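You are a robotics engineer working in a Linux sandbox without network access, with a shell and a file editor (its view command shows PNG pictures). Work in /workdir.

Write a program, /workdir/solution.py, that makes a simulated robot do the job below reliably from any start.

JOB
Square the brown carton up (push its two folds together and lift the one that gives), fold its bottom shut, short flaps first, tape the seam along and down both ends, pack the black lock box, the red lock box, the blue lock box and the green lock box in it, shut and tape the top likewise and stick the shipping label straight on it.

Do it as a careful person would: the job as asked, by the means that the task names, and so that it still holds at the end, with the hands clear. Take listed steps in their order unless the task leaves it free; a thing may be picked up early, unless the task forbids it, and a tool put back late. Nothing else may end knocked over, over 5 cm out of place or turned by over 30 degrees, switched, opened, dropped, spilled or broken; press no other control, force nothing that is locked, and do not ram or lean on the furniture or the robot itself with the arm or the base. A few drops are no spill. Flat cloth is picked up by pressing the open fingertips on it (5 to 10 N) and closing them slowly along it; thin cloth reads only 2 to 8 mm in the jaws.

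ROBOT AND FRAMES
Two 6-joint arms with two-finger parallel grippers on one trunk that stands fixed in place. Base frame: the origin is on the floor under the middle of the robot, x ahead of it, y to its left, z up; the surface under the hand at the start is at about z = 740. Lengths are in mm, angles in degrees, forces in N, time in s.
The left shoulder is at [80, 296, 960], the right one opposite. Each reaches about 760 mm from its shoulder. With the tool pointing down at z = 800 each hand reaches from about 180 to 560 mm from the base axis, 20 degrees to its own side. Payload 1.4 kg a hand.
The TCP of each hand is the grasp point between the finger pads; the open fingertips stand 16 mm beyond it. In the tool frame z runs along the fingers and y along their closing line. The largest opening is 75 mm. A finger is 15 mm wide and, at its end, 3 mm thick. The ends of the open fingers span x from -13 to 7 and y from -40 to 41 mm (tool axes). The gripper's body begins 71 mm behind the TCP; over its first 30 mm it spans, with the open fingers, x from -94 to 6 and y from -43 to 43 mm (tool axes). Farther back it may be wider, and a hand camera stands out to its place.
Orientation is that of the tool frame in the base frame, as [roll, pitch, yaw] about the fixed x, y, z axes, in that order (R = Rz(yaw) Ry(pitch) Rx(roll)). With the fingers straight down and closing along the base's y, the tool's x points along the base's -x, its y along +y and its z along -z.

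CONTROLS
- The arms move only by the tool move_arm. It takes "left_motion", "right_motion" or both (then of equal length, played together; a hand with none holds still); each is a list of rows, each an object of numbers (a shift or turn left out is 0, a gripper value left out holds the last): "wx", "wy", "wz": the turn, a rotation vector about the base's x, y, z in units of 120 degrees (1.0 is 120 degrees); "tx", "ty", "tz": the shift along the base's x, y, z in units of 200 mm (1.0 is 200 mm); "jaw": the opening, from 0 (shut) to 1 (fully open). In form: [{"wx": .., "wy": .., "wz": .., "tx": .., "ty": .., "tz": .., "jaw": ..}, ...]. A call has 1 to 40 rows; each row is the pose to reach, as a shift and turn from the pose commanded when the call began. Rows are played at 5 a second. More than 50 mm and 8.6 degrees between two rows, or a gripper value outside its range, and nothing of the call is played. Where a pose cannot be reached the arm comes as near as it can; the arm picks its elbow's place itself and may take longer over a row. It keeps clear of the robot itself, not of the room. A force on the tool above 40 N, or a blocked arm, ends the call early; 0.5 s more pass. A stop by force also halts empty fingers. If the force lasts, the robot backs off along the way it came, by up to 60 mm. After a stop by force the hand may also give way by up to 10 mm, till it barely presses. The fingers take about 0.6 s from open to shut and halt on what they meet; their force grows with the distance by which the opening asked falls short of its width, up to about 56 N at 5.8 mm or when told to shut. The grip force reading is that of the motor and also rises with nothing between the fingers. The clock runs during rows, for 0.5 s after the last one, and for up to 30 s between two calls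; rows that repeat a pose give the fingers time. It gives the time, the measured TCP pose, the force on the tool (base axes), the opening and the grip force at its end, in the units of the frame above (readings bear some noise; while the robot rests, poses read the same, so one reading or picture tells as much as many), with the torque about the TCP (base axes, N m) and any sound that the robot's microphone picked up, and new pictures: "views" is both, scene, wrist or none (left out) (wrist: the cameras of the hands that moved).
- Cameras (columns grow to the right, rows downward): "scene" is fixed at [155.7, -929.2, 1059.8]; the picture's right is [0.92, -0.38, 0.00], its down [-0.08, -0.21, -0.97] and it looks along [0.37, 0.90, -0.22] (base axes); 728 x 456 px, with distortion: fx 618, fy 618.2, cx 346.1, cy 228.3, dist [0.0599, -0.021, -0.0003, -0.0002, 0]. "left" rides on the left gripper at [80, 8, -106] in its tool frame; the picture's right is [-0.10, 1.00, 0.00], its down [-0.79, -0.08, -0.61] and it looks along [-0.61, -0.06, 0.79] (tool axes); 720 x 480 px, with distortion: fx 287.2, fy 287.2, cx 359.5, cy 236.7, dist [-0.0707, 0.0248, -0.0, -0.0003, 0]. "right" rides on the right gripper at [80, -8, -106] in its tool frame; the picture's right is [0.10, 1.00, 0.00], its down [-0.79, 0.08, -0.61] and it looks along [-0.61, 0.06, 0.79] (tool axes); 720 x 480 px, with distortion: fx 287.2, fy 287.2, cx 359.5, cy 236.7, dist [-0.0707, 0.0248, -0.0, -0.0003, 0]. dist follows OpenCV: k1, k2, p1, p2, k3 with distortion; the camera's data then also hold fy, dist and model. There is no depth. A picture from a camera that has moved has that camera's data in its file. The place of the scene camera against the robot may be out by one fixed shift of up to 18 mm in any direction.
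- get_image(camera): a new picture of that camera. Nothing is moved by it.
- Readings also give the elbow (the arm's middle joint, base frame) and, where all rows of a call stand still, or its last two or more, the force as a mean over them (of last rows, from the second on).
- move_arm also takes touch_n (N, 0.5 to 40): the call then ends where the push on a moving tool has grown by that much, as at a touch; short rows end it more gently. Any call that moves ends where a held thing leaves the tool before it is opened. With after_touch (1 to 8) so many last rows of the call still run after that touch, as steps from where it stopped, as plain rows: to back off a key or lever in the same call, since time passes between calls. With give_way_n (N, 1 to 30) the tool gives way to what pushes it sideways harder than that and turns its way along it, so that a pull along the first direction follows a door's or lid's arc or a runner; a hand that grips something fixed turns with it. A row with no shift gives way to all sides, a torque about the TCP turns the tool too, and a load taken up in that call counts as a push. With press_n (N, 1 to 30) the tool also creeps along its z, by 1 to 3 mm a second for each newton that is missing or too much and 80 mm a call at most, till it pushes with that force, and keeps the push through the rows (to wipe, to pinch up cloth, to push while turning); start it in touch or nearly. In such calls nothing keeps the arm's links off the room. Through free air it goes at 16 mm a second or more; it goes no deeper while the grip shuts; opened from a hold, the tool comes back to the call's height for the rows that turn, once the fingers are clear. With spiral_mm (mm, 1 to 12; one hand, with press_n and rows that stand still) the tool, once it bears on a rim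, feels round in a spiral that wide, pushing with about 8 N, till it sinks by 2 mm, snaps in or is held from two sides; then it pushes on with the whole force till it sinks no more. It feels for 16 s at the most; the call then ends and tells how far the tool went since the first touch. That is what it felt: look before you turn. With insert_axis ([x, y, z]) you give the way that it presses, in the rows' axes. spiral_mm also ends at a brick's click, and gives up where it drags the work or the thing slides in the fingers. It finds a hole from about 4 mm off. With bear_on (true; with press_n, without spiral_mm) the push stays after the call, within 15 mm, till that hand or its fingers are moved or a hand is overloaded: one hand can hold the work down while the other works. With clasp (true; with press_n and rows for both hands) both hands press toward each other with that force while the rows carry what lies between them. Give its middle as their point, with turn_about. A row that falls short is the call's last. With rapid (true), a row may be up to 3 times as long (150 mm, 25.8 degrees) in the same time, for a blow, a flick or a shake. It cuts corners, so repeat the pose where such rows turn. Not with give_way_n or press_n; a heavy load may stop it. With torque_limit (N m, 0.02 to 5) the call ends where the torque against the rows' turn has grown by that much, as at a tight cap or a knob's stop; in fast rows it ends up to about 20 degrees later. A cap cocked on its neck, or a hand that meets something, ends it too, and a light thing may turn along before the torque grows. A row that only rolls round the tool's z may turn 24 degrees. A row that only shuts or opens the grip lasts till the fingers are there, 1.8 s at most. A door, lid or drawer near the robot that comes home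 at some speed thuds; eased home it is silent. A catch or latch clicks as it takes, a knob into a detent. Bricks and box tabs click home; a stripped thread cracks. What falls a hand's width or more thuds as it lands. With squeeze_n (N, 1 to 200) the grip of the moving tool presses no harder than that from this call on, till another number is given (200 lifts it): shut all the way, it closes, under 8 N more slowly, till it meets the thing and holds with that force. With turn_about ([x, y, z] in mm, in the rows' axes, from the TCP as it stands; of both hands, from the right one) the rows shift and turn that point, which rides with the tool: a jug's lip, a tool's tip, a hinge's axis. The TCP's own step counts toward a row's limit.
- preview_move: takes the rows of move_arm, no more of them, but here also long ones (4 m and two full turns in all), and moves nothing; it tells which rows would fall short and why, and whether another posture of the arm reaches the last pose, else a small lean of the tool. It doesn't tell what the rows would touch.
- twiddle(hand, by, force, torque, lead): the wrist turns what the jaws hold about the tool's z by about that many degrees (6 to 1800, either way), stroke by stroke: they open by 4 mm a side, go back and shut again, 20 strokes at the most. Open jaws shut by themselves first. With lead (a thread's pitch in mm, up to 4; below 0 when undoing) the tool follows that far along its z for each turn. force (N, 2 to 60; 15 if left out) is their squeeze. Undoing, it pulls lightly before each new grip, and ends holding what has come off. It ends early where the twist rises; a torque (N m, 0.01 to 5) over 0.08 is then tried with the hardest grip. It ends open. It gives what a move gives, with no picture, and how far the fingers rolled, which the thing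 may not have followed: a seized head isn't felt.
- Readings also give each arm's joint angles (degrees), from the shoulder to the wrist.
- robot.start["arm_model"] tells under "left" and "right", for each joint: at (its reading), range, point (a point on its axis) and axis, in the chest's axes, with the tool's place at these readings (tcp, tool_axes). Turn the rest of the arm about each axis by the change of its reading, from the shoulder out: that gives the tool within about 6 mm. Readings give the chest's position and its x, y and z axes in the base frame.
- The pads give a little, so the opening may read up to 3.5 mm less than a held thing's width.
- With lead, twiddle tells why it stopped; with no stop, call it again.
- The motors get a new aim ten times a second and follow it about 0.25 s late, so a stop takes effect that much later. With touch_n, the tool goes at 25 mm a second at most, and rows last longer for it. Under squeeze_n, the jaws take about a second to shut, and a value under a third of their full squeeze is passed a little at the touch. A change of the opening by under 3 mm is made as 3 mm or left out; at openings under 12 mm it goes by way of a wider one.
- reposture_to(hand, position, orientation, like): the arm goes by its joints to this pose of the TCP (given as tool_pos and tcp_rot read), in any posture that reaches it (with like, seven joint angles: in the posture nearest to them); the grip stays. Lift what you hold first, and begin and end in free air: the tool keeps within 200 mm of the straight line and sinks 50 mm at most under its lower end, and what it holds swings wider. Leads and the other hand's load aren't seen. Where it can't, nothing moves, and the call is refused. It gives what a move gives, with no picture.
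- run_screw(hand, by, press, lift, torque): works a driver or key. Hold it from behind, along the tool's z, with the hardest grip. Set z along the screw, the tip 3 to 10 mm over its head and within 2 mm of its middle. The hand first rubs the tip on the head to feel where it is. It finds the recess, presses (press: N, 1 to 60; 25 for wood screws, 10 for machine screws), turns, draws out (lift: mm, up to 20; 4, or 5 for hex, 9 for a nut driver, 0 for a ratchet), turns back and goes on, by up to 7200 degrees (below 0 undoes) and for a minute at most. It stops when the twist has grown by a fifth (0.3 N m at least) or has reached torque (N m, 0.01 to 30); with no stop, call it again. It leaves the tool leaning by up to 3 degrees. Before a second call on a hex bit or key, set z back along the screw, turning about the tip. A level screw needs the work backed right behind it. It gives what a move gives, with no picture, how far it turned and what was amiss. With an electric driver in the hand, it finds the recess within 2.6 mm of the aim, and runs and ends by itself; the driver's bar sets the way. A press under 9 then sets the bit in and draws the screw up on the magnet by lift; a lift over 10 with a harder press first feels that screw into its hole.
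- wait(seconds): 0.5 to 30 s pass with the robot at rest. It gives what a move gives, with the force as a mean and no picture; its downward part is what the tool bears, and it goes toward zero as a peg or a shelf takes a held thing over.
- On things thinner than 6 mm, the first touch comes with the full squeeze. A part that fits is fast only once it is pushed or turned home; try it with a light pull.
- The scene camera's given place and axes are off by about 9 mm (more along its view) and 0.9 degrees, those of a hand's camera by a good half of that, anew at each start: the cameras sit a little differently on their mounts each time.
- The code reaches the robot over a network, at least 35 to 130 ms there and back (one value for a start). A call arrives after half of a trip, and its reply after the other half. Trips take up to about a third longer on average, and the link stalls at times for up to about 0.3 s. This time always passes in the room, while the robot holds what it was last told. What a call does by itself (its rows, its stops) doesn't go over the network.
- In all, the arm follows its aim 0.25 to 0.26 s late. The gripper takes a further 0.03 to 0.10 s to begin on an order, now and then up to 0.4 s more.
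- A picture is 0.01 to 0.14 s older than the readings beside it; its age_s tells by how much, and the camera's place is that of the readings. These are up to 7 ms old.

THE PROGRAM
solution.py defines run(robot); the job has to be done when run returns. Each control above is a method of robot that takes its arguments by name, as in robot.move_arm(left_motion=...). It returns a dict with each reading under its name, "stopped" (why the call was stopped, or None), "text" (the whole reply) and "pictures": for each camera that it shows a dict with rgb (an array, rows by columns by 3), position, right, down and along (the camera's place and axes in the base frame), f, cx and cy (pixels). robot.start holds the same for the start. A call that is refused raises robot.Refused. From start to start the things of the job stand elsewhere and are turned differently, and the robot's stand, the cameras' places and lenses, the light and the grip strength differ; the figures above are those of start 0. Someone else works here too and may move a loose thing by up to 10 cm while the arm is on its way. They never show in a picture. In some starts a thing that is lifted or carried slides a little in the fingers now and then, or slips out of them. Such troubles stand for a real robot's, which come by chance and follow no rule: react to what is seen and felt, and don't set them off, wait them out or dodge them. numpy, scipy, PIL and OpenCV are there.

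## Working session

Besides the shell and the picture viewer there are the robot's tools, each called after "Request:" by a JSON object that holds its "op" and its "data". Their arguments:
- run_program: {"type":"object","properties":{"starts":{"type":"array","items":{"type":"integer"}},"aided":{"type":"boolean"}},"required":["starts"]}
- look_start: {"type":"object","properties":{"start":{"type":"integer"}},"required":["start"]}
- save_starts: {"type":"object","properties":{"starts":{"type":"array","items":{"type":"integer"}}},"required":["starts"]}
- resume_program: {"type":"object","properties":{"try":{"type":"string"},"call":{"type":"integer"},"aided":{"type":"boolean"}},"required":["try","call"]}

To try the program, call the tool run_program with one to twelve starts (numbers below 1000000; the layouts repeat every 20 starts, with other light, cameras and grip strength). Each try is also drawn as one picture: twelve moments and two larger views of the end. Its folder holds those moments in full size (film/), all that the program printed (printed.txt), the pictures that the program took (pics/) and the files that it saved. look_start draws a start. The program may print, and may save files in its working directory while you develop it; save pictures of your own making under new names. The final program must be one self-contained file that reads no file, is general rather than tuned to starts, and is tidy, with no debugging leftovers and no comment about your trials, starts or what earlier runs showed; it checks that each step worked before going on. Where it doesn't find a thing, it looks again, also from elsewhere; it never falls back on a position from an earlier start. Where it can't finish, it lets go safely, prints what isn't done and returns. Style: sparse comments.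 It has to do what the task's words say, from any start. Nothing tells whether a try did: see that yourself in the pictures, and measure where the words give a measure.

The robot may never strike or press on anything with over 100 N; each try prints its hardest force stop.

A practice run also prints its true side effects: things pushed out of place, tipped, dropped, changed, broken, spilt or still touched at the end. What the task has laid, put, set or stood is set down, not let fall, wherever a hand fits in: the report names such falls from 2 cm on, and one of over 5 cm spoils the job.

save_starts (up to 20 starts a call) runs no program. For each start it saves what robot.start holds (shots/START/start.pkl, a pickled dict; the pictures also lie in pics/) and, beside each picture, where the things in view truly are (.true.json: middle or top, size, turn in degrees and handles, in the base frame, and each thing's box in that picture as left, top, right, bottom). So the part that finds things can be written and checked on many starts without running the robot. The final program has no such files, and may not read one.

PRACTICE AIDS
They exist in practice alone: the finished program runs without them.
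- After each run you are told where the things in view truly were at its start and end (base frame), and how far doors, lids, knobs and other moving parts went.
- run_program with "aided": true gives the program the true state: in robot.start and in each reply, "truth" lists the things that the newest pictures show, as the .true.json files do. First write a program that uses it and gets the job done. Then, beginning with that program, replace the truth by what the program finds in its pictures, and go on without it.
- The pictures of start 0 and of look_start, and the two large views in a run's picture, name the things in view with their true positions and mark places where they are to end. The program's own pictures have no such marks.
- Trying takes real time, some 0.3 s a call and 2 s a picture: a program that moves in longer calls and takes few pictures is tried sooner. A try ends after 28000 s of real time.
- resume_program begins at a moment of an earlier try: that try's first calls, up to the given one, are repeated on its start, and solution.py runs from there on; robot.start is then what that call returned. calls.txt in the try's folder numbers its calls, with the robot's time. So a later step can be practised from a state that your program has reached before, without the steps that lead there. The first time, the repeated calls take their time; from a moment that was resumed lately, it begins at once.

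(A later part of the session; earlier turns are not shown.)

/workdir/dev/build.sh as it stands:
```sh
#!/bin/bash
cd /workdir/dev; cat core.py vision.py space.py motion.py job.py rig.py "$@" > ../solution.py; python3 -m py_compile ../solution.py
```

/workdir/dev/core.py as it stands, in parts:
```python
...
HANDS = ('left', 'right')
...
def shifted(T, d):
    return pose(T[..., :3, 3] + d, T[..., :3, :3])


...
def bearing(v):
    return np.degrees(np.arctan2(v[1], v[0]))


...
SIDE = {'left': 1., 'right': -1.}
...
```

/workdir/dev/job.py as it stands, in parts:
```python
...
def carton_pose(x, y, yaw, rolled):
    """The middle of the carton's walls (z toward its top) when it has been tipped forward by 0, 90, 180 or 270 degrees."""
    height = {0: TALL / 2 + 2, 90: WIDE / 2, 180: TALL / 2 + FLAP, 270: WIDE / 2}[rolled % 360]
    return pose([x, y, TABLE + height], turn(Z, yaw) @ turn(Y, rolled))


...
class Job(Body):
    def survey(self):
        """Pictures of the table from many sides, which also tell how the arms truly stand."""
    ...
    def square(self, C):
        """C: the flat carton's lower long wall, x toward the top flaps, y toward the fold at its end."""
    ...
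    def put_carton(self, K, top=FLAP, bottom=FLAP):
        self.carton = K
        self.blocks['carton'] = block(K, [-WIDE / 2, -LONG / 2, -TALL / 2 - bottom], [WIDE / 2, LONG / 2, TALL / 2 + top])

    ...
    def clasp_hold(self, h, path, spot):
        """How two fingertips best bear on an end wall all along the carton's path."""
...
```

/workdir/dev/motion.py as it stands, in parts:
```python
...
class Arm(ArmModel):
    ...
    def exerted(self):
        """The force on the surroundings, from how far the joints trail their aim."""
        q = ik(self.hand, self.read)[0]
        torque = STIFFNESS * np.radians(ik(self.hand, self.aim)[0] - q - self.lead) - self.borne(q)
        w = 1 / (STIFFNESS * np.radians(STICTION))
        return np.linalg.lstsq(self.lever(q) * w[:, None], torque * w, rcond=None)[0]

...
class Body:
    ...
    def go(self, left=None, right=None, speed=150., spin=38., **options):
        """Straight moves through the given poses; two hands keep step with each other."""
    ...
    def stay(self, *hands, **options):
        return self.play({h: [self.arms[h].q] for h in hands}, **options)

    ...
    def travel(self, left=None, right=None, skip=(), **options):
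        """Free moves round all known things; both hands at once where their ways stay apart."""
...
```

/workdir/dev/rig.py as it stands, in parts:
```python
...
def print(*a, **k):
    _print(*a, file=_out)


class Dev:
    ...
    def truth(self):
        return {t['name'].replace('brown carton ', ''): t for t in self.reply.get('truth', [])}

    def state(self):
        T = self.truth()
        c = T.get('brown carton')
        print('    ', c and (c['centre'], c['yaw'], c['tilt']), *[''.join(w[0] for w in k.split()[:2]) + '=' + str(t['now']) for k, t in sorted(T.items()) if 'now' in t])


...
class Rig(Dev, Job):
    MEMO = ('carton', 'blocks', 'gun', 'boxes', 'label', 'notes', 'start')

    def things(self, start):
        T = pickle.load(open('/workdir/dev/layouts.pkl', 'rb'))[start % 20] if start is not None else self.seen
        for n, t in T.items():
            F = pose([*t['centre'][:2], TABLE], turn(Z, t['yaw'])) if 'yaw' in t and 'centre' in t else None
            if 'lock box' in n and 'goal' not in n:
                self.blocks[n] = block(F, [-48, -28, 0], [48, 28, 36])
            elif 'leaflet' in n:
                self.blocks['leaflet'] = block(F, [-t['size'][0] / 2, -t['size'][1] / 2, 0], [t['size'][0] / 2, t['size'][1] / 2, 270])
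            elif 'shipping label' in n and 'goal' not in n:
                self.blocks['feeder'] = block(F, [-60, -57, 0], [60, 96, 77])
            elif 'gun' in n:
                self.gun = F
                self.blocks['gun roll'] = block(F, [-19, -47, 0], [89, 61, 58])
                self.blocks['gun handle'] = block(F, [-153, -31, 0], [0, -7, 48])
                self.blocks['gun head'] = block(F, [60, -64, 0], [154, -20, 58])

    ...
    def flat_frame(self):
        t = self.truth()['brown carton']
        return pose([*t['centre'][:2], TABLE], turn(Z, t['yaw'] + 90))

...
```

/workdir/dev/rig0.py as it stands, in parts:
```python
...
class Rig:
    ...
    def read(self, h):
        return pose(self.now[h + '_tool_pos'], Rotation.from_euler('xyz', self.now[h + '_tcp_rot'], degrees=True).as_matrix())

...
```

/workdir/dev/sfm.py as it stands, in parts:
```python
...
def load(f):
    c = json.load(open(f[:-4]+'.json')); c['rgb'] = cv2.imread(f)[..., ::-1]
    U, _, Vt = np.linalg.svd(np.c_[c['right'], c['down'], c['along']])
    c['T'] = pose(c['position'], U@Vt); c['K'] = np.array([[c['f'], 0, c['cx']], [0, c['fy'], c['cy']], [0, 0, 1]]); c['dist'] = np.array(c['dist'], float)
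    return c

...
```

View /workdir/start0/pics/000_scene.png

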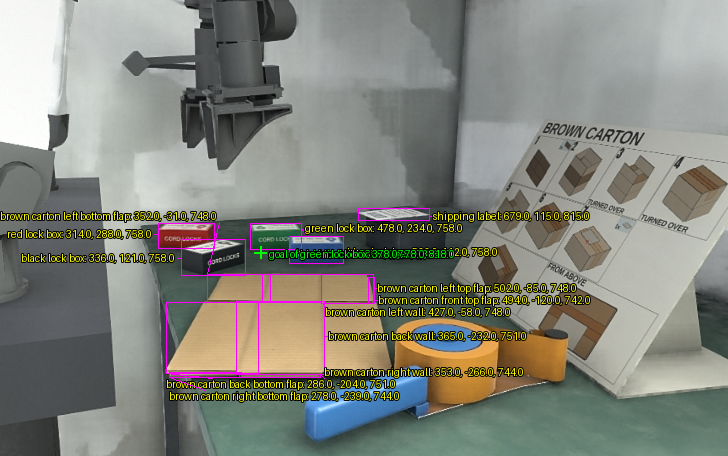

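Request:
{"op": "run_program", "data": {"starts": [0,2,3], "aided": true}}

```text
start 0: the program ran to its end; ended at 43 s after 10 calls; force stops 0; side effects: none; picture: runs/027_start0/film.png
truly, at the start (base frame, mm): brown carton middle [415.0, -91.0, 742.0], turned -110.0 degrees; black lock box middle [336.0, 121.0, 758.0], turned -149.0 degrees; brown carton inside top [378.0, -78.0, 818.0], turned -110.0 degrees; red lock box middle [314.0, 288.0, 758.0], turned 158.0 degrees; blue lock box middle [522.0, 112.0, 758.0], turned 165.0 degrees; green lock box middle [478.0, 234.0, 758.0], turned -9.0 degrees; shipping label middle [679.0, 115.0, 815.0], turned -83.0 degrees; brown carton front bottom flap middle [336.0, -63.0, 742.0], turned to 0.0 degrees (shut 90.0, open 0.0); brown carton left bottom flap middle [352.0, -31.0, 748.0], turned to 0.0 degrees (shut 90.0, open 0.0); brown carton back bottom flap middle [286.0, -204.0, 751.0], turned to 0.0 degrees (shut 90.0, open 0.0); brown carton left wall middle [427.0, -58.0, 748.0], turned to 2.0 degrees (shut 90.0, open 0.0); brown carton back wall middle [365.0, -232.0, 751.0], turned to 178.0 degrees (shut 90.0, open 0.0); brown carton right bottom flap middle [278.0, -239.0, 744.0], turned to -0.0 degrees (shut 90.0, open 0.0); brown carton right wall middle [353.0, -266.0, 744.0], turned to 2.0 degrees (shut 90.0, open 0.0); brown carton left top flap middle [502.0, -85.0, 748.0], turned to 0.0 degrees (shut 90.0, open 0.0); brown carton front top flap middle [494.0, -120.0, 742.0], turned to 0.0 degrees (shut 90.0, open 0.0)
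truly, at the end (base frame, mm): brown carton middle [415.0, -91.0, 742.0], turned -110.0 degrees; black lock box middle [336.0, 121.0, 758.0], turned -149.0 degrees; brown carton inside top [378.0, -78.0, 818.0], turned -110.0 degrees; red lock box middle [314.0, 288.0, 758.0], turned 158.0 degrees; blue lock box middle [522.0, 112.0, 758.0], turned 165.0 degrees; green lock box middle [478.0, 234.0, 758.0], turned -9.0 degrees; shipping label middle [679.0, 115.0, 815.0], turned -83.0 degrees; brown carton back wall middle [365.0, -232.0, 751.0], turned to 178.0 degrees (shut 90.0, open 0.0); brown carton back bottom flap middle [286.0, -204.0, 751.0], turned to 0.0 degrees (shut 90.0, open 0.0); brown carton right wall middle [353.0, -266.0, 744.0], turned to 2.0 degrees (shut 90.0, open 0.0); brown carton right bottom flap middle [278.0, -239.0, 744.0], turned to -0.0 degrees (shut 90.0, open 0.0); brown carton back top flap middle [444.0, -261.0, 751.0], turned to 0.0 degrees (shut 90.0, open 0.0); brown carton right top flap middle [428.0, -293.0, 744.0], turned to -0.0 degrees (shut 90.0, open 0.0); brown carton front bottom flap middle [336.0, -63.0, 742.0], turned to 0.0 degrees (shut 90.0, open 0.0); brown carton left wall middle [427.0, -58.0, 748.0], turned to 2.0 degrees (shut 90.0, open 0.0); blue tape gun middle [460.0, -417.0, 769.0], turned 14.0 degrees
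truly, parts that move: brown carton front bottom flap turns from 90 (shut) to 0 (open) degrees: 0 at the start, 0 to 0 on the way, 0 at the end; brown carton left bottom flap turns from 90 (shut) to 0 (open) degrees: 0 at the start, 0 to 0 on the way, 0 at the end; brown carton back bottom flap turns from 90 (shut) to 0 (open) degrees: 0 at the start, 0 to 0 on the way, 0 at the end; brown carton left wall turns from 90 (shut) to 0 (open) degrees: 2 at the start, 2 to 2 on the way, 2 at the end; brown carton back wall turns from 90 (shut) to 0 (open) degrees: 178 at the start, 178 to 178 on the way, 178 at the end; brown carton right bottom flap turns from 90 (shut) to 0 (open) degrees: -0 at the start, -0 to -0 on the way, -0 at the end; brown carton right wall turns from 90 (shut) to 0 (open) degrees: 2 at the start, 2 to 2 on the way, 2 at the end; brown carton left top flap turns from 90 (shut) to 0 (open) degrees: 0 at the start, 0 to 0 on the way, 0 at the end

start 2: the program ran to its end; ended at 43 s after 10 calls; force stops 0; side effects: none; picture: runs/027_start2/film.png
truly, at the start (base frame, mm): brown carton middle [384.0, -91.0, 742.0], turned -90.0 degrees; black lock box middle [368.0, 74.0, 758.0], turned 164.0 degrees; brown carton inside top [344.0, -91.0, 818.0], turned -90.0 degrees; red lock box middle [311.0, 221.0, 758.0], turned -41.0 degrees; blue lock box middle [620.0, -31.0, 758.0], turned -16.0 degrees; green lock box middle [453.0, 223.0, 758.0], turned 52.0 degrees; shipping label middle [625.0, 130.0, 815.0], turned -90.0 degrees; brown carton left bottom flap middle [304.0, -56.0, 748.0], turned to 0.0 degrees (shut 90.0, open 0.0); brown carton front bottom flap middle [300.0, -91.0, 742.0], turned to 0.0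 degrees (shut 90.0, open 0.0); brown carton left wall middle [384.0, -56.0, 748.0], turned to 2.0 degrees (shut 90.0, open 0.0); brown carton back bottom flap middle [300.0, -241.0, 751.0], turned to 0.0 degrees (shut 90.0, open 0.0); brown carton left top flap middle [464.0, -56.0, 748.0], turned to 0.0 degrees (shut 90.0, open 0.0); brown carton back wall middle [384.0, -241.0, 751.0], turned to 178.0 degrees (shut 90.0, open 0.0); brown carton front top flap middle [468.0, -91.0, 742.0], turned to 0.0 degrees (shut 90.0, open 0.0); brown carton right bottom flap middle [304.0, -276.0, 744.0], turned to -0.0 degrees (shut 90.0, open 0.0); brown carton right wall middle [383.0, -276.0, 744.0], turned to 2.0 degrees (shut 90.0, open 0.0)
truly, at the end (base frame, mm): brown carton middle [384.0, -91.0, 742.0], turned -90.0 degrees; black lock box middle [368.0, 74.0, 758.0], turned 164.0 degrees; brown carton inside top [344.0, -91.0, 818.0], turned -90.0 degrees; red lock box middle [311.0, 221.0, 758.0], turned -41.0 degrees; blue lock box middle [620.0, -31.0, 758.0], turned -16.0 degrees; green lock box middle [453.0, 223.0, 758.0], turned 52.0 degrees; shipping label middle [625.0, 130.0, 815.0], turned -90.0 degrees; brown carton back bottom flap middle [300.0, -241.0, 751.0], turned to 0.0 degrees (shut 90.0, open 0.0); brown carton back wall middle [384.0, -241.0, 751.0], turned to 178.0 degrees (shut 90.0, open 0.0); brown carton right bottom flap middle [304.0, -276.0, 744.0], turned to -0.0 degrees (shut 90.0, open 0.0); brown carton right wall middle [383.0, -276.0, 744.0], turned to 2.0 degrees (shut 90.0, open 0.0); brown carton back top flap middle [467.0, -241.0, 751.0], turned to 0.0 degrees (shut 90.0, open 0.0); brown carton right top flap middle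 [463.0, -276.0, 744.0], turned to -0.0 degrees (shut 90.0, open 0.0); brown carton front bottom flap middle [300.0, -91.0, 742.0], turned to 0.0 degrees (shut 90.0, open 0.0); brown carton left bottom flap middle [304.0, -56.0, 748.0], turned to 0.0 degrees (shut 90.0, open 0.0); brown carton left wall middle [384.0, -56.0, 748.0], turned to 2.0 degrees (shut 90.0, open 0.0)
truly, parts that move: brown carton left bottom flap turns from 90 (shut) to 0 (open) degrees: 0 at the start, 0 to 0 on the way, 0 at the end; brown carton front bottom flap turns from 90 (shut) to 0 (open) degrees: 0 at the start, 0 to 0 on the way, 0 at the end; brown carton left wall turns from 90 (shut) to 0 (open) degrees: 2 at the start, 2 to 2 on the way, 2 at the end; brown carton back bottom flap turns from 90 (shut) to 0 (open) degrees: 0 at the start, 0 to 0 on the way, 0 at the end; brown carton left top flap turns from 90 (shut) to 0 (open) degrees: 0 at the start, 0 to 0 on the way, 0 at the end; brown carton back wall turns from 90 (shut) to 0 (open) degrees: 178 at the start, 178 to 178 on the way, 178 at the end; brown carton front top flap turns from 90 (shut) to 0 (open) degrees: 0 at the start, 0 to 0 on the way, 0 at the end; brown carton right bottom flap turns from 90 (shut) to 0 (open) degrees: -0 at the start, -0 to -0 on the way, -0 at the end

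start 3: the program ran to its end; ended at 41 s after 10 calls; force stops 0; side effects: none; picture: runs/027_start3/film.png
truly, at the start (base frame, mm): brown carton middle [449.0, -12.0, 742.0], turned -90.0 degrees; black lock box middle [455.0, 172.0, 758.0], turned 76.0 degrees; brown carton inside top [410.0, -12.0, 818.0], turned -90.0 degrees; red lock box middle [367.0, 295.0, 758.0], turned 22.0 degrees; blue lock box middle [587.0, 175.0, 758.0], turned -74.0 degrees; green lock box middle [517.0, 300.0, 758.0], turned -6.0 degrees; shipping label middle [691.0, 159.0, 815.0], turned -93.0 degrees; brown carton front bottom flap middle [366.0, -11.0, 742.0], turned to 0.0 degrees (shut 90.0, open 0.0); brown carton left bottom flap middle [370.0, 24.0, 748.0], turned to 0.0 degrees (shut 90.0, open 0.0); brown carton back bottom flap middle [365.0, -161.0, 751.0], turned to 0.0 degrees (shut 90.0, open 0.0); brown carton left wall middle [450.0, 23.0, 748.0], turned to 2.0 degrees (shut 90.0, open 0.0); brown carton right bottom flap middle [368.0, -196.0, 744.0], turned to -0.0 degrees (shut 90.0, open 0.0); brown carton back wall middle [449.0, -162.0, 751.0], turned to 178.0 degrees (shut 90.0, open 0.0); brown carton right wall middle [448.0, -197.0, 744.0], turned to 2.0 degrees (shut 90.0, open 0.0); brown carton left top flap middle [530.0, 23.0, 748.0], turned to 0.0 degrees (shut 90.0, open 0.0); brown carton front top flap middle [533.0, -12.0, 742.0], turned to 0.0 degrees (shut 90.0, open 0.0)
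truly, at the end (base frame, mm): brown carton middle [449.0, -12.0, 742.0], turned -90.0 degrees; black lock box middle [455.0, 172.0, 758.0], turned 76.0 degrees; brown carton inside top [410.0, -12.0, 818.0], turned -90.0 degrees; red lock box middle [367.0, 295.0, 758.0], turned 22.0 degrees; blue lock box middle [587.0, 175.0, 758.0], turned -74.0 degrees; green lock box middle [517.0, 300.0, 758.0], turned -6.0 degrees; shipping label middle [691.0, 159.0, 815.0], turned -93.0 degrees; brown carton right bottom flap middle [368.0, -196.0, 744.0], turned to -0.0 degrees (shut 90.0, open 0.0); brown carton back bottom flap middle [365.0, -161.0, 751.0], turned to 0.0 degrees (shut 90.0, open 0.0); brown carton right wall middle [448.0, -197.0, 744.0], turned to 2.0 degrees (shut 90.0, open 0.0); brown carton back wall middle [449.0, -162.0, 751.0], turned to 178.0 degrees (shut 90.0, open 0.0); brown carton right top flap middle [528.0, -197.0, 744.0], turned to -0.0 degrees (shut 90.0, open 0.0); brown carton back top flap middle [532.0, -162.0, 751.0], turned to 0.0 degrees (shut 90.0, open 0.0); blue tape gun middle [496.0, -389.0, 769.0], turned 1.0 degrees; brown carton left wall middle [450.0, 23.0, 748.0], turned to 2.0 degrees (shut 90.0, open 0.0); brown carton front bottom flap middle [366.0, -11.0, 742.0], turned to 0.0 degrees (shut 90.0, open 0.0)
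truly, parts that move: brown carton front bottom flap turns from 90 (shut) to 0 (open) degrees: 0 at the start, 0 to 0 on the way, 0 at the end; brown carton left bottom flap turns from 90 (shut) to 0 (open) degrees: 0 at the start, 0 to 0 on the way, 0 at the end; brown carton back bottom flap turns from 90 (shut) to 0 (open) degrees: 0 at the start, 0 to 0 on the way, 0 at the end; brown carton left wall turns from 90 (shut) to 0 (open) degrees: 2 at the start, 2 to 2 on the way, 2 at the end; brown carton right bottom flap turns from 90 (shut) to 0 (open) degrees: -0 at the start, -0 to -0 on the way, -0 at the end; brown carton back wall turns from 90 (shut) to 0 (open) degrees: 178 at the start, 178 to 178 on the way, 178 at the end; brown carton right wall turns from 90 (shut) to 0 (open) degrees: 2 at the start, 2 to 2 on the way, 2 at the end; brown carton left top flap turns from 90 (shut) to 0 (open) degrees: 0 at the start, 0 to 0 on the way, 0 at the end
```

```bash
cd /workdir; for s in 0 2 3; do cat runs/027_start$s/out.txt | cut -c1-400; done; ls runs/027_start0
```

```text
resumed 0 0.0
0.8679733727810651 493 [107. 101. 137. 117. 119.  76. 155. 134. 104.  42. 176. 165.  67. 155. 137.  91.  62. 185. 142.  75.] ['black lock box', 'blue lock box', 'blue tape gun', 'green lock box', 'red lock box', 'shipping label']
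resumed 0 0.0
0.9156760772659732 494 [127. 157. 108. 145. 113.  83. 152. 114.  98.  58. 154. 166.  77. 208. 125.  66.  72. 223.  97. 122.] ['black lock box', 'blue lock box', 'blue tape gun', 'green lock box', 'label feeder', 'red lock box', 'shipping label']
resumed 0 0.0
0.8979812545061283 506 [141.  70. 133. 121. 186.  34. 170.  72. 139.  36. 170. 127. 180. 172. 179.  37. 110. 191. 147.  76.] ['black lock box', 'blue lock box', 'blue tape gun', 'green lock box', 'label feeder', 'red lock box', 'shipping label']
c001_left.png
c001_right.png
c002_left.png
c002_right.png
c003_left.png
c003_right.png
c004_left.png
c004_right.png
c005_left.png
c005_right.png
c006_left.png
c006_right.png
c007_left.png
c007_right.png
c008_left.png
c008_right.png
c009_left.png
c009_right.png
calls.txt
film
film.png
log2.pkl
out.txt
pics
printed.txt
seen.pkl
shots.pkl
solution.py
views.pkl
```

```bash
cd /workdir/dev; cat e8.py e9.py; cat lib.py | head -70; python3 -c "
import pickle
s=pickle.load(open('/workdir/runs/027_start2/seen.pkl','rb'))
for k,v in s.items(): print(k,{a:b for a,b in v.items() if a!='name'})
" | cut -c1-330
```

```text
SRC = ('018_start1', None)


def main(g):
    K = carton_pose(472, -19, 9, 90)
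    g.put_carton(K)
    g.quiet = True
    def hold(h, lean, pitch, z, one=0):
        s = SIDE[h]
        R = turn(Y, pitch) @ turn(-s * X, abs(lean)) @ axes(-Z, x=-s * Y) @ turn(Z, 180 * (lean < 0)) @ turn(X, one)
        return tip_at(np.array([-z, s * (LONG / 2 + 1.5 + 20 * np.sin(np.radians(abs(one)))), 0]), R, [6.5, 0, 16.5] if lean > 0 else [-6, 0, 16.5])
    inward = lambda K, force: {h: -force * SIDE[h] * K[:3, 1] for h in HANDS}
    def st(*a):
        T = g.truth(); print(*a, T['left wall']['pivot'], T['back wall']['now'], T['back wall']['pivot'], g.left.tip, g.right.tip, g.left.exerted(), g.right.exerted())
    for L, R in (((-70, 220, 0), (60, 260, 0)), ((-60, 220, 12), (47, 260, 12)), ((-80, 220, 0), (70, 260, 0)), ((-70, 220, 12), (-65, 260, 12))):
        holds = {'left': hold('left', L[0], L[1], 20, L[2]), 'right': hold('right', R[0], R[1], 20, R[2])}
        at = lambda K, out=0.: {h: K @ shifted(holds[h], out * SIDE[h] * Y) for h in HANDS}
        print(L, R, [(round(g.clearance(h, at(K, 15)[h], 'carton', 36)), round(g.arms[h].room(at(K)[h]))) for h in HANDS])
        g.travel(**at(K, 20), jaw={h: 36 for h in HANDS})
        g.go(**at(K, 0), speed=25)
        g.go(**at(K, -1), speed=3, push=inward(K, 5), hold=2); st('  ')
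        g.go(**at(shifted(K, 22 * Z), -1), speed=30, hold=1); st('   up')
        g.go(**at(K, -1), speed=30)
        g.go(**at(K, 2), speed=5, push=inward(K, 0))
        g.go(**at(K, 20), speed=50)


SRC = ('004_start1', 'cal1')


def main(g):
    g.quiet = True
    g.things(1)
    C = pose([470, -23, 750], turn(Z, 8))
    g.travel(right=tip_at(apply(C, [0, -200, 30]), facing(8)), left=tip_at(apply(C, [0, 60, 50]), facing(-30, 30)), jaw={'left': 0, 'right': 0})
    g.go(right=tip_at(apply(C, [0, -200, -3]), facing(8)), speed=30, push={'right': -15 * Z})
    for tilt, jaw, d in ((43, 0, Y), (43, 0, X), (43, 36, X), (30, 36, X), (18, 36, X)):
        R = facing(-22, tilt)
        d = turn(Z, -30) @ d
        p = np.array([0, 60, -2])
        P = lambda s, z: tip_at(apply(C, p + s * d + z * Z), R, [6.5 * np.sign(tilt), 0, 16.5])
        print(tilt, jaw, d, round(g.clearance('left', P(0, 0), 'table')), round(g.left.room(P(0, 0))))
        g.go(left=P(15, 25), jaw={'left': jaw})
        g.go(left=P(15, 0), speed=30)
        g.go(left=P(15, -1), speed=3, push={'left': -5 * Z})
        for s in (5, -5, -20, 0):
            g.go(left=P(s, -1), speed=40); print('    ', s, round(((g.left.tip - C[:3, 3]) @ C[:3, :3] - p) @ d, 1), g.left.exerted() @ turn(Z, -22))
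        g.go(left=P(0, 25), push={'left': 0 * Z}, speed=60)
    g.state()
import pickle, json, glob, sys, os
exec(open('/workdir/dev/core.py').read()); exec(open('/workdir/dev/vision.py').read())
np.set_printoptions(precision=1, suppress=True, linewidth=200)
def arms_of(par):
    A={h:ArmModel(h) for h in HANDS}
    for h in HANDS: A[h].par=par[h]
    return A
def load_views(f, arms=None):
    out=[]
    for d in pickle.load(open(f,'rb')):
        v=View.__new__(View); v.__dict__.update(d)
        if arms and v.hand: v.T=arms[v.hand].camera(v.read,v.told)
        out.append(v)
    return out
def truth0(s):
    T={}
    for c in ['scene','left','right']:
        for t in json.load(open(f'/workdir/shots/{s%20}/pics/000_{c}.true.json'))['things']: T[t['name']]=t
    return T
def mosaic(views,z,step=1.,lo=(50,-700),hi=(950,560)):
    G=level_grid(z,step,lo,hi); S=[v.sample(G) for v in views]
    I=np.array([np.where(m[...,None],a,np.nan) for a,m in S],np.float32)
    import warnings; warnings.simplefilter('ignore')
    return np.nan_to_num(np.nanmedian(I,0)).astype(np.uint8), G
exec(open('/workdir/dev/space.py').read()); exec(open('/workdir/dev/motion.py').read())
def shots(run):
    out={}
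    for (n,h),d in pickle.load(open(f'/workdir/runs/{run}/shots.pkl','rb')).items():
        f=f'/workdir/runs/{run}/c{n:03d}_{h}.png'
        if not os.path.exists(f): continue
        v=View.__new__(View); v.__dict__.update(d)
        v.rgb=np.ascontiguousarray(cv2.imread(f)[...,::-1]); v.free=np.full(v.rgb.shape[:2],255,np.uint8)
        v.hide(v.read,finger_hulls(d['width']),7); v.free[355:]=0
        out[n,h[0]]=v
    return out
def logs(run):
    return {l['n']:l for l in pickle.load(open(f'/workdir/runs/{run}/log2.pkl','rb'))}
def plane(v,T,xr,yr,step=.25,tick=10,label=''):
    x,y=np.meshgrid(np.arange(xr[0],xr[1],step),np.arange(yr[1],yr[0],-step))
    im=v.sample(apply(T,np.dstack([x,y,0*x])))[0][...,::-1].copy()
    o=im.copy()
    for a in range(int(np.ceil(xr[0]/tick))*tick,xr[1],tick):
        u=int((a-xr[0])/step); cv2.line(o,(u,0),(u,o.shape[0]),(255,255,0),1)
    for a in range(int(np.ceil(yr[0]/tick))*tick,yr[1],tick):
        u=int((yr[1]-a)/step); cv2.line(o,(0,u),(o.shape[1],u),(255,255,0),1)
    im=cv2.addWeighted(im,.8,o,.2,0)
    for a in range(int(np.ceil(xr[0]/tick/2))*tick*2,xr[1],tick*2): cv2.putText(im,str(a),(int((a-xr[0])/step)+1,10),0,.35,(0,255,255),1)
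    for a in range(int(np.ceil(yr[0]/tick/2))*tick*2,yr[1],tick*2): cv2.putText(im,str(a),(0,int((yr[1]-a)/step)-1),0,.35,(0,255,255),1)
    cv2.putText(im,label,(30,im.shape[0]-6),0,.5,(0,255,255),1)
    return im
def sheet(ims,cols,out='/workdir/v/m.png'):
    H=max(i.shape[0] for i in ims); W=max(i.shape[1] for i in ims)
    M=np.zeros(((len(ims)+cols-1)//cols*H,cols*W,3),np.uint8)
    for k,i in enumerate(ims):
        r,c=divmod(k,cols); M[r*H:r*H+i.shape[0],c*W:c*W+i.shape[1]]=i
    cv2.imwrite(out,M)
class NoRobot:
    start={'left_tool_pos':[317,236,955],'left_tcp_rot':[180,0,180],'right_tool_pos':[317,-99,961],'right_tcp_rot':[180,0,180]}
def model():
    b=Body(NoRobot)
    for a in b.arms.values(): a.par[:]=0; a.par[12:18]=ArmModel.MEAN[12:18]
    return b
brown carton {'centre': [384.0, -91.0, 742.0], 'size': [220.0, 91.0, 4.0], 'yaw': -90.0, 'tilt': 0, 'foot_top_z': [740.0, 743.0]}
black lock box {'centre': [368.0, 74.0, 758.0], 'size': [95.0, 56.0, 36.0], 'yaw': 164.0, 'tilt': 0, 'foot_top_z': [740.0, 776.0]}
brown carton inside {'top': [344.0, -91.0, 818.0], 'size': [208.0, 138.0], 'yaw': -90.0}
red lock box {'centre': [311.0, 221.0, 758.0], 'size': [95.0, 56.0, 36.0], 'yaw': -41.0, 'tilt': 0, 'foot_top_z': [740.0, 776.0]}
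blue lock box {'centre': [620.0, -31.0, 758.0], 'size': [95.0, 56.0, 36.0], 'yaw': -16.0, 'tilt': 0, 'foot_top_z': [740.0, 776.0]}
green lock box {'centre': [453.0, 223.0, 758.0], 'size': [95.0, 56.0, 36.0], 'yaw': 52.0, 'tilt': 0, 'foot_top_z': [740.0, 776.0]}
shipping label {'centre': [625.0, 130.0, 815.0], 'size': [76.0, 114.0, 0.0], 'yaw': -90.0, 'tilt': 0, 'foot_top_z': [814.0, 816.0]}
brown carton left wall {'centre': [384.0, -56.0, 748.0], 'moves': 'turns', 'axis': [-1.0, 0.0, 0.0], 'pivot': [384.0, -131.0, 749.0], 'now': 2.0, 'shut_open': [90.0, 0.0]}
brown carton left bottom flap {'centre': [304.0, -56.0, 748.0], 'handles': [[274.0, -80.0, 749.0]], 'moves': 'turns', 'axis': [0.0, -1.0, 0.03], 'pivot': [342.0, -56.0, 748.0], 'now': 0.0, 'shut_open': [90.0, 0.0]}
brown carton left top flap {'centre': [464.0, -56.0, 748.0], 'handles': [[494.0, -56.0, 748.0]], 'moves': 'turns', 'axis': [0.0, 1.0, -0.03], 'pivot': [426.0, -56.0, 748.0], 'now': 0.0, 'shut_open': [90.0, 0.0]}
brown carton right bottom flap {'centre': [304.0, -276.0, 744.0], 'handles': [[274.0, -252.0, 744.0]], 'moves': 'turns', 'axis': [0.0, 1.0, -0.03], 'pivot': [342.0, -276.0, 744.0], 'now': -0.0, 'shut_open': [90.0, 0.0]}
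brown carton back bottom flap {'centre': [300.0, -241.0, 751.0], 'handles': [[270.0, -276.0, 751.0]], 'moves': 'turns', 'axis': [0.0, -1.0, 0.0], 'pivot': [338.0, -241.0, 751.0], 'now': 0.0, 'shut_open': [90.0, 0.0]}
brown carton right wall {'centre': [383.0, -276.0, 744.0], 'moves': 'turns', 'axis': [-1.0, 0.0, 0.0], 'pivot': [384.0, -201.0, 743.0], 'now': 2.0, 'shut_open': [90.0, 0.0]}
brown carton back wall {'centre': [384.0, -241.0, 751.0], 'moves': 'turns', 'axis': [-1.0, 0.0, 0.0], 'pivot': [383.0, -351.0, 749.0], 'now': 178.0, 'shut_open': [90.0, 0.0]}
brown carton front bottom flap {'centre': [300.0, -91.0, 742.0], 'handles': [[270.0, -55.0, 742.0]], 'moves': 'turns', 'axis': [0.0, 1.0, 0.0], 'pivot': [338.0, -91.0, 742.0], 'now': 0.0, 'shut_open': [90.0, 0.0]}
brown carton front top flap {'centre': [468.0, -91.0, 742.0], 'handles': [[497.0, -91.0, 742.0]], 'moves': 'turns', 'axis': [0.0, -1.0, 0.0], 'pivot': [429.0, -91.0, 742.0], 'now': 0.0, 'shut_open': [90.0, 0.0]}
label feeder {'centre': [651.0, 130.0, 777.0], 'size': [120.0, 118.0, 75.0], 'yaw': -90.0, 'tilt': 0, 'foot_top_z': [740.0, 815.0]}
brown carton right top flap {'centre': [463.0, -276.0, 744.0], 'handles': [[493.0, -276.0, 744.0]], 'moves': 'turns', 'axis': [0.0, -1.0, 0.03], 'pivot': [425.0, -276.0, 744.0], 'now': -0.0, 'shut_open': [90.0, 0.0]}
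brown carton back top flap {'centre': [467.0, -241.0, 751.0], 'handles': [[497.0, -241.0, 751.0]], 'moves': 'turns', 'axis': [0.0, 1.0, 0.0], 'pivot': [429.0, -241.0, 751.0], 'now': 0.0, 'shut_open': [90.0, 0.0]}
blue tape gun {'centre': [514.0, -496.0, 769.0], 'size': [307.0, 125.0, 58.0], 'yaw': 10.0, 'tilt': 0, 'foot_top_z': [740.0, 798.0], 'handles': [[425.0, -529.0, 769.0]]}
```

```bash
cd /workdir/dev; python3 - <<'E'
s=open('rig.py').read()
s=s.replace("MEMO = ('carton', 'blocks', 'gun', 'boxes', 'label', 'notes', 'start')","MEMO = ('carton', 'blocks', 'gun', 'boxes', 'label', 'notes', 'start', 'seen')")
s=s.replace("def things(self, start):","def things(self, start=None):")
open('rig.py','w').write(s)
E
cat > e11.py <<'E'


SRC = (None, None)


def main(g):
    g.quiet = True
    g.survey()
    g.stay('left', 'right')
    g.things()
    g.square(g.flat_frame())
    print('squared', g.count); g.state()
    C = g.flat_frame()
    K = carton_pose(*C[:2, 3], bearing(C[:3, 0]), 90)
    g.put_carton(K)
    inward = lambda K, force: {h: -force * SIDE[h] * K[:3, 1] for h in HANDS}
    def st(*a):
        T = g.truth(); print(*a, T['left wall']['pivot'], T['back wall']['now'], T['back wall']['pivot'], g.left.tip, g.right.tip, g.left.exerted(), g.right.exerted())
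    holds = {h: g.clasp_hold(h, np.array([K, shifted(K, 30 * Z)]), np.array([-20, 0, 0]))[0] for h in HANDS}
    at = lambda K, out=0.: {h: K @ shifted(holds[h], out * SIDE[h] * Y) for h in HANDS}
    for force in (5,):
        g.travel(**at(K, 20), jaw={h: 36 for h in HANDS})
        g.go(**at(K, 0), speed=25)
        g.go(**at(K, -1), speed=3, push=inward(K, force), hold=2); st('  ')
        g.go(**at(shifted(K, 22 * Z), -1), speed=30, hold=1); st('   up')
        g.stay(*HANDS, hold=10); st('   up')
        g.go(**at(K, -1), speed=30)
        g.go(**at(K, 2), speed=5, push=inward(K, 0))
        g.go(**at(K, 20), speed=50)
E
./build.sh e11.py
```

```text
(no output)
```

Request:
{"op": "run_program", "data": {"starts": [0,2,3], "aided": true}}

```text
start 0: the program ran to its end; ended at 99 s after 32 calls; force stops 0; side effects: none; picture: runs/028_start0/film.png
truly, at the start (base frame, mm): brown carton middle [415.0, -91.0, 742.0], turned -110.0 degrees; black lock box middle [336.0, 121.0, 758.0], turned -149.0 degrees; brown carton inside top [378.0, -78.0, 818.0], turned -110.0 degrees; red lock box middle [314.0, 288.0, 758.0], turned 158.0 degrees; blue lock box middle [522.0, 112.0, 758.0], turned 165.0 degrees; green lock box middle [478.0, 234.0, 758.0], turned -9.0 degrees; shipping label middle [679.0, 115.0, 815.0], turned -83.0 degrees; brown carton front bottom flap middle [336.0, -63.0, 742.0], turned to 0.0 degrees (shut 90.0, open 0.0); brown carton left bottom flap middle [352.0, -31.0, 748.0], turned to 0.0 degrees (shut 90.0, open 0.0); brown carton back bottom flap middle [286.0, -204.0, 751.0], turned to 0.0 degrees (shut 90.0, open 0.0); brown carton left wall middle [427.0, -58.0, 748.0], turned to 2.0 degrees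 (shut 90.0, open 0.0); brown carton back wall middle [365.0, -232.0, 751.0], turned to 178.0 degrees (shut 90.0, open 0.0); brown carton right bottom flap middle [278.0, -239.0, 744.0], turned to -0.0 degrees (shut 90.0, open 0.0); brown carton right wall middle [353.0, -266.0, 744.0], turned to 2.0 degrees (shut 90.0, open 0.0); brown carton left top flap middle [502.0, -85.0, 748.0], turned to 0.0 degrees (shut 90.0, open 0.0); brown carton front top flap middle [494.0, -120.0, 742.0], turned to 0.0 degrees (shut 90.0, open 0.0)
truly, at the end (base frame, mm): brown carton middle [421.0, -87.0, 742.0], turned -109.0 degrees; black lock box middle [336.0, 121.0, 758.0], turned -149.0 degrees; brown carton inside top [383.0, -74.0, 818.0], turned -109.0 degrees; red lock box middle [314.0, 288.0, 758.0], turned 158.0 degrees; blue lock box middle [522.0, 112.0, 758.0], turned 165.0 degrees; green lock box middle [478.0, 234.0, 758.0], turned -9.0 degrees; shipping label middle [679.0, 115.0, 815.0], turned -83.0 degrees; brown carton left wall middle [456.0, 18.0, 819.0], turned to 88.6 degrees (shut 90.0, open 0.0); brown carton right wall middle [384.0, -194.0, 819.0], turned to 88.6 degrees (shut 90.0, open 0.0); brown carton left bottom flap middle [380.0, 43.0, 819.0], turned to 0.0 degrees (shut 90.0, open 0.0); brown carton right bottom flap middle [308.0, -169.0, 818.0], turned to -0.0 degrees (shut 90.0, open 0.0); brown carton left top flap middle [532.0, -8.0, 819.0], turned to 0.0 degrees (shut 90.0, open 0.0); brown carton right top flap middle [460.0, -220.0, 818.0], turned to -0.0 degrees (shut 90.0, open 0.0); brown carton back wall middle [420.0, -90.0, 895.0], turned to 91.4 degrees (shut 90.0, open 0.0); brown carton back bottom flap middle [340.0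, -63.0, 895.0], turned to 0.0 degrees (shut 90.0, open 0.0); brown carton back top flap middle [499.0, -117.0, 895.0], turned to 0.0 degrees (shut 90.0, open 0.0)
truly, parts that move: brown carton front bottom flap turns from 90 (shut) to 0 (open) degrees: 0 at the start, -0.1 to 0 on the way, -0.1 at the end; brown carton left bottom flap turns from 90 (shut) to 0 (open) degrees: 0 at the start, 0 to 0 on the way, 0 at the end; brown carton back bottom flap turns from 90 (shut) to 0 (open) degrees: 0 at the start, 0 to 0 on the way, 0 at the end; brown carton left wall turns from 90 (shut) to 0 (open) degrees: 2 at the start, 2 to 91 on the way, 88.6 at the end; brown carton back wall turns from 90 (shut) to 0 (open) degrees: 178 at the start, 45 to 178 on the way, 91.4 at the end; brown carton right bottom flap turns from 90 (shut) to 0 (open) degrees: -0 at the start, -0 to -0 on the way, -0 at the end; brown carton right wall turns from 90 (shut) to 0 (open) degrees: 2 at the start, 2 to 135 on the way, 88.6 at the end; brown carton left top flap turns from 90 (shut) to 0 (open) degrees: 0 at the start, 0 to 0 on the way, 0 at the end

start 2: the program ran to its end; ended at 42 s after 10 calls; force stops 0; side effects: none; picture: runs/028_start2/film.png
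truly, at the start (base frame, mm): brown carton middle [384.0, -91.0, 742.0], turned -90.0 degrees; black lock box middle [368.0, 74.0, 758.0], turned 164.0 degrees; brown carton inside top [344.0, -91.0, 818.0], turned -90.0 degrees; red lock box middle [311.0, 221.0, 758.0], turned -41.0 degrees; blue lock box middle [620.0, -31.0, 758.0], turned -16.0 degrees; green lock box middle [453.0, 223.0, 758.0], turned 52.0 degrees; shipping label middle [625.0, 130.0, 815.0], turned -90.0 degrees; brown carton left bottom flap middle [304.0, -56.0, 748.0], turned to 0.0 degrees (shut 90.0, open 0.0); brown carton front bottom flap middle [300.0, -91.0, 742.0], turned to 0.0 degrees (shut 90.0, open 0.0); brown carton left wall middle [384.0, -56.0, 748.0], turned to 2.0 degrees (shut 90.0, open 0.0); brown carton back bottom flap middle [300.0, -241.0, 751.0], turned to 0.0 degrees (shut 90.0, open 0.0); brown carton left top flap middle [464.0, -56.0, 748.0], turned to 0.0 degrees (shut 90.0, open 0.0); brown carton back wall middle [384.0, -241.0, 751.0], turned to 178.0 degrees (shut 90.0, open 0.0); brown carton front top flap middle [468.0, -91.0, 742.0], turned to 0.0 degrees (shut 90.0, open 0.0); brown carton right bottom flap middle [304.0, -276.0, 744.0], turned to -0.0 degrees (shut 90.0, open 0.0); brown carton right wall middle [383.0, -276.0, 744.0], turned to 2.0 degrees (shut 90.0, open 0.0)
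truly, at the end (base frame, mm): brown carton middle [384.0, -91.0, 742.0], turned -90.0 degrees; black lock box middle [368.0, 74.0, 758.0], turned 164.0 degrees; brown carton inside top [344.0, -91.0, 818.0], turned -90.0 degrees; red lock box middle [311.0, 221.0, 758.0], turned -41.0 degrees; blue lock box middle [620.0, -31.0, 758.0], turned -16.0 degrees; green lock box middle [453.0, 223.0, 758.0], turned 52.0 degrees; shipping label middle [625.0, 130.0, 815.0], turned -90.0 degrees; brown carton back bottom flap middle [300.0, -241.0, 751.0], turned to 0.0 degrees (shut 90.0, open 0.0); brown carton back wall middle [384.0, -241.0, 751.0], turned to 178.0 degrees (shut 90.0, open 0.0); brown carton right bottom flap middle [304.0, -276.0, 744.0], turned to -0.0 degrees (shut 90.0, open 0.0); brown carton right wall middle [383.0, -276.0, 744.0], turned to 2.0 degrees (shut 90.0, open 0.0); brown carton back top flap middle [467.0, -241.0, 751.0], turned to 0.0 degrees (shut 90.0, open 0.0); brown carton right top flap middle [463.0, -276.0, 744.0], turned to -0.0 degrees (shut 90.0, open 0.0); brown carton front bottom flap middle [300.0, -91.0, 742.0], turned to 0.0 degrees (shut 90.0, open 0.0); brown carton left bottom flap middle [304.0, -56.0, 748.0], turned to 0.0 degrees (shut 90.0, open 0.0); brown carton left wall middle [384.0, -56.0, 748.0], turned to 2.0 degrees (shut 90.0, open 0.0)
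truly, parts that move: brown carton left bottom flap turns from 90 (shut) to 0 (open) degrees: 0 at the start, 0 to 0 on the way, 0 at the end; brown carton front bottom flap turns from 90 (shut) to 0 (open) degrees: 0 at the start, 0 to 0 on the way, 0 at the end; brown carton left wall turns from 90 (shut) to 0 (open) degrees: 2 at the start, 2 to 2 on the way, 2 at the end; brown carton back bottom flap turns from 90 (shut) to 0 (open) degrees: 0 at the start, 0 to 0 on the way, 0 at the end; brown carton left top flap turns from 90 (shut) to 0 (open) degrees: 0 at the start, 0 to 0 on the way, 0 at the end; brown carton back wall turns from 90 (shut) to 0 (open) degrees: 178 at the start, 178 to 178 on the way, 178 at the end; brown carton front top flap turns from 90 (shut) to 0 (open) degrees: 0 at the start, 0 to 0 on the way, 0 at the end; brown carton right bottom flap turns from 90 (shut) to 0 (open) degrees: -0 at the start, -0 to -0 on the way, -0 at the end

start 3: the program ran to its end; ended at 84 s after 24 calls; force stops 0; side effects: none; picture: runs/028_start3/film.png
truly, at the start (base frame, mm): brown carton middle [449.0, -12.0, 742.0], turned -90.0 degrees; black lock box middle [455.0, 172.0, 758.0], turned 76.0 degrees; brown carton inside top [410.0, -12.0, 818.0], turned -90.0 degrees; red lock box middle [367.0, 295.0, 758.0], turned 22.0 degrees; blue lock box middle [587.0, 175.0, 758.0], turned -74.0 degrees; green lock box middle [517.0, 300.0, 758.0], turned -6.0 degrees; shipping label middle [691.0, 159.0, 815.0], turned -93.0 degrees; brown carton front bottom flap middle [366.0, -11.0, 742.0], turned to 0.0 degrees (shut 90.0, open 0.0); brown carton left bottom flap middle [370.0, 24.0, 748.0], turned to 0.0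 degrees (shut 90.0, open 0.0); brown carton back bottom flap middle [365.0, -161.0, 751.0], turned to 0.0 degrees (shut 90.0, open 0.0); brown carton left wall middle [450.0, 23.0, 748.0], turned to 2.0 degrees (shut 90.0, open 0.0); brown carton right bottom flap middle [368.0, -196.0, 744.0], turned to -0.0 degrees (shut 90.0, open 0.0); brown carton back wall middle [449.0, -162.0, 751.0], turned to 178.0 degrees (shut 90.0, open 0.0); brown carton right wall middle [448.0, -197.0, 744.0], turned to 2.0 degrees (shut 90.0, open 0.0); brown carton left top flap middle [530.0, 23.0, 748.0], turned to 0.0 degrees (shut 90.0, open 0.0); brown carton front top flap middle [533.0, -12.0, 742.0], turned to 0.0 degrees (shut 90.0, open 0.0)
truly, at the end (base frame, mm): brown carton middle [451.0, -12.0, 742.0], turned -90.0 degrees; black lock box middle [453.0, 187.0, 758.0], turned 81.0 degrees; brown carton inside top [411.0, -11.0, 819.0], turned -90.0 degrees; red lock box middle [367.0, 295.0, 758.0], turned 22.0 degrees; blue lock box middle [587.0, 175.0, 758.0], turned -74.0 degrees; green lock box middle [517.0, 300.0, 758.0], turned -6.0 degrees; shipping label middle [691.0, 159.0, 815.0], turned -93.0 degrees; brown carton left bottom flap middle [371.0, 102.0, 819.0], turned to 0.0 degrees (shut 90.0, open 0.0); brown carton front bottom flap middle [367.0, -11.0, 742.0], turned to -0.1 degrees (shut 90.0, open 0.0); brown carton right wall middle [450.0, -122.0, 819.0], turned to 90.7 degrees (shut 90.0, open 0.0); brown carton back bottom flap middle [367.0, -9.0, 895.0], turned to 0.0 degrees (shut 90.0, open 0.0); brown carton right bottom flap middle [370.0, -122.0, 819.0], turned to -0.0 degrees (shut 90.0, open 0.0); brown carton right top flap middle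 [530.0, -123.0, 819.0], turned to -0.0 degrees (shut 90.0, open 0.0); brown carton left wall middle [451.0, 101.0, 819.0], turned to 90.7 degrees (shut 90.0, open 0.0); brown carton back wall middle [451.0, -9.0, 895.0], turned to 89.3 degrees (shut 90.0, open 0.0); brown carton back top flap middle [535.0, -10.0, 895.0], turned to 0.0 degrees (shut 90.0, open 0.0)
truly, parts that move: brown carton front bottom flap turns from 90 (shut) to 0 (open) degrees: 0 at the start, -0.1 to 0.5 on the way, -0.1 at the end; brown carton left bottom flap turns from 90 (shut) to 0 (open) degrees: 0 at the start, 0 to 0 on the way, 0 at the end; brown carton back bottom flap turns from 90 (shut) to 0 (open) degrees: 0 at the start, 0 to 0 on the way, 0 at the end; brown carton left wall turns from 90 (shut) to 0 (open) degrees: 2 at the start, 2 to 90.7 on the way, 90.7 at the end; brown carton right bottom flap turns from 90 (shut) to 0 (open) degrees: -0 at the start, -0 to -0 on the way, -0 at the end; brown carton back wall turns from 90 (shut) to 0 (open) degrees: 178 at the start, 45.2 to 178 on the way, 89.3 at the end; brown carton right wall turns from 90 (shut) to 0 (open) degrees: 2 at the start, 2 to 134.8 on the way, 90.7 at the end; brown carton left top flap turns from 90 (shut) to 0 (open) degrees: 0 at the start, 0 to 0 on the way, 0 at the end
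```

```bash
cd /workdir; for s in 0 2 3; do cat runs/028_start$s/out.txt | cut -c1-220; tail -3 runs/028_start$s/printed.txt; done
```

```text
resumed 0 0.0
pin 28 -20 90 40 15.0
lift 10 10 0 -15 15.0
     ([418.0, -90.0, 742.0], -109.0, 0) bb=0.0 bt=0.0 bw=123.5 fb=-0.1 lb=0.0 lw=56.5 rb=-0.0 rt=-0.0 rw=56.5
     ([418.0, -90.0, 742.0], -109.0, 0) bb=0.0 bt=0.0 bw=49.3 fb=-0.1 ft=0.0 lb=0.0 rb=-0.0 rt=-0.0 rw=130.7
     ([418.0, -90.0, 742.0], -109.0, 0) bb=0.0 bt=0.0 bw=98.5 fb=-0.1 lb=0.0 lw=81.5 rb=-0.0 rt=-0.0 rw=81.5
     ([418.0, -90.0, 742.0], -109.0, 0) bb=0.0 bt=0.0 bw=45.0 fb=-0.0 ft=0.0 lb=0.0 rb=-0.0 rt=-0.0 rw=135.0
     ([418.0, -90.0, 742.0], -109.0, 0) bb=0.0 bw=89.0 fb=-0.1 ft=0.0 lb=0.0 lw=91.0 rb=-0.0 rt=-0.0 rw=91.0
squared 24
     ([418.0, -90.0, 742.0], -109.0, 0) bb=0.0 bt=0.0 bw=89.0 fb=-0.1 lb=0.0 lw=91.0 rb=-0.0 rt=-0.0 rw=91.0
left -60 200.0 15.0
right -70 230.0 15.0
   [455.0, 15.0, 894.0] 90.7 [385.0, -193.0, 893.0] [460.6  16.7 836.9] [ 384.1 -198.6  830.8] [-2.3 -4.6 -0.5] [ 2.1  5.6 -0.3]
   up [453.0, 15.0, 905.0] 94.4 [386.0, -195.0, 914.0] [457.1  18.2 849.4] [ 383.3 -198.2  853.4] [-1.7 -5.1  0.9] [0.6 4.3 0.7]
   up [453.0, 15.0, 905.0] 94.4 [387.0, -195.0, 914.0] [457.   18.2 849.2] [ 383.4 -198.1  853.5] [-1.9 -4.9  0.9] [0.5 4.2 0.8]
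resumed 0 0.0
pin 28 -10 90 40 -10.36179361341783
FAILED no room to hold the flat carton down
resumed 0 0.0
pin 28 -20 90 40 15.0
lift 10 10 0 0 15.0
     ([451.0, -12.0, 742.0], -90.0, 0) bb=0.0 bt=0.0 bw=124.1 fb=-0.1 lb=0.0 lw=55.9 rb=-0.0 rt=-0.0 rw=55.9
     ([451.0, -11.0, 742.0], -90.0, 0) bb=0.0 bt=0.0 bw=48.8 fb=-0.1 ft=0.0 lb=0.0 rb=-0.0 rt=-0.0 rw=131.2
     ([451.0, -11.0, 742.0], -90.0, 0) bb=0.0 bt=0.0 bw=97.7 fb=-0.1 lb=0.0 lw=82.3 rb=-0.0 rt=-0.0 rw=82.3
     ([451.0, -12.0, 742.0], -90.0, 0) bb=0.0 bt=0.0 bw=45.2 fb=-0.0 ft=0.0 lb=0.0 rb=-0.0 rt=-0.0 rw=134.8
     ([451.0, -12.0, 742.0], -90.0, 0) bb=0.0 bt=0.0 bw=89.3 fb=-0.1 lb=0.0 lw=90.7 rb=-0.0 rt=-0.0 rw=90.7
squared 24
     ([451.0, -12.0, 742.0], -90.0, 0) bb=0.0 bt=0.0 bw=89.3 fb=-0.1 lb=0.0 lw=90.7 rb=-0.0 rt=-0.0 rw=90.7
left -70 210.0 15.0
right -70 205.0 15.0
FAILED no free way for the left hand to [451. 137. 837.]
```

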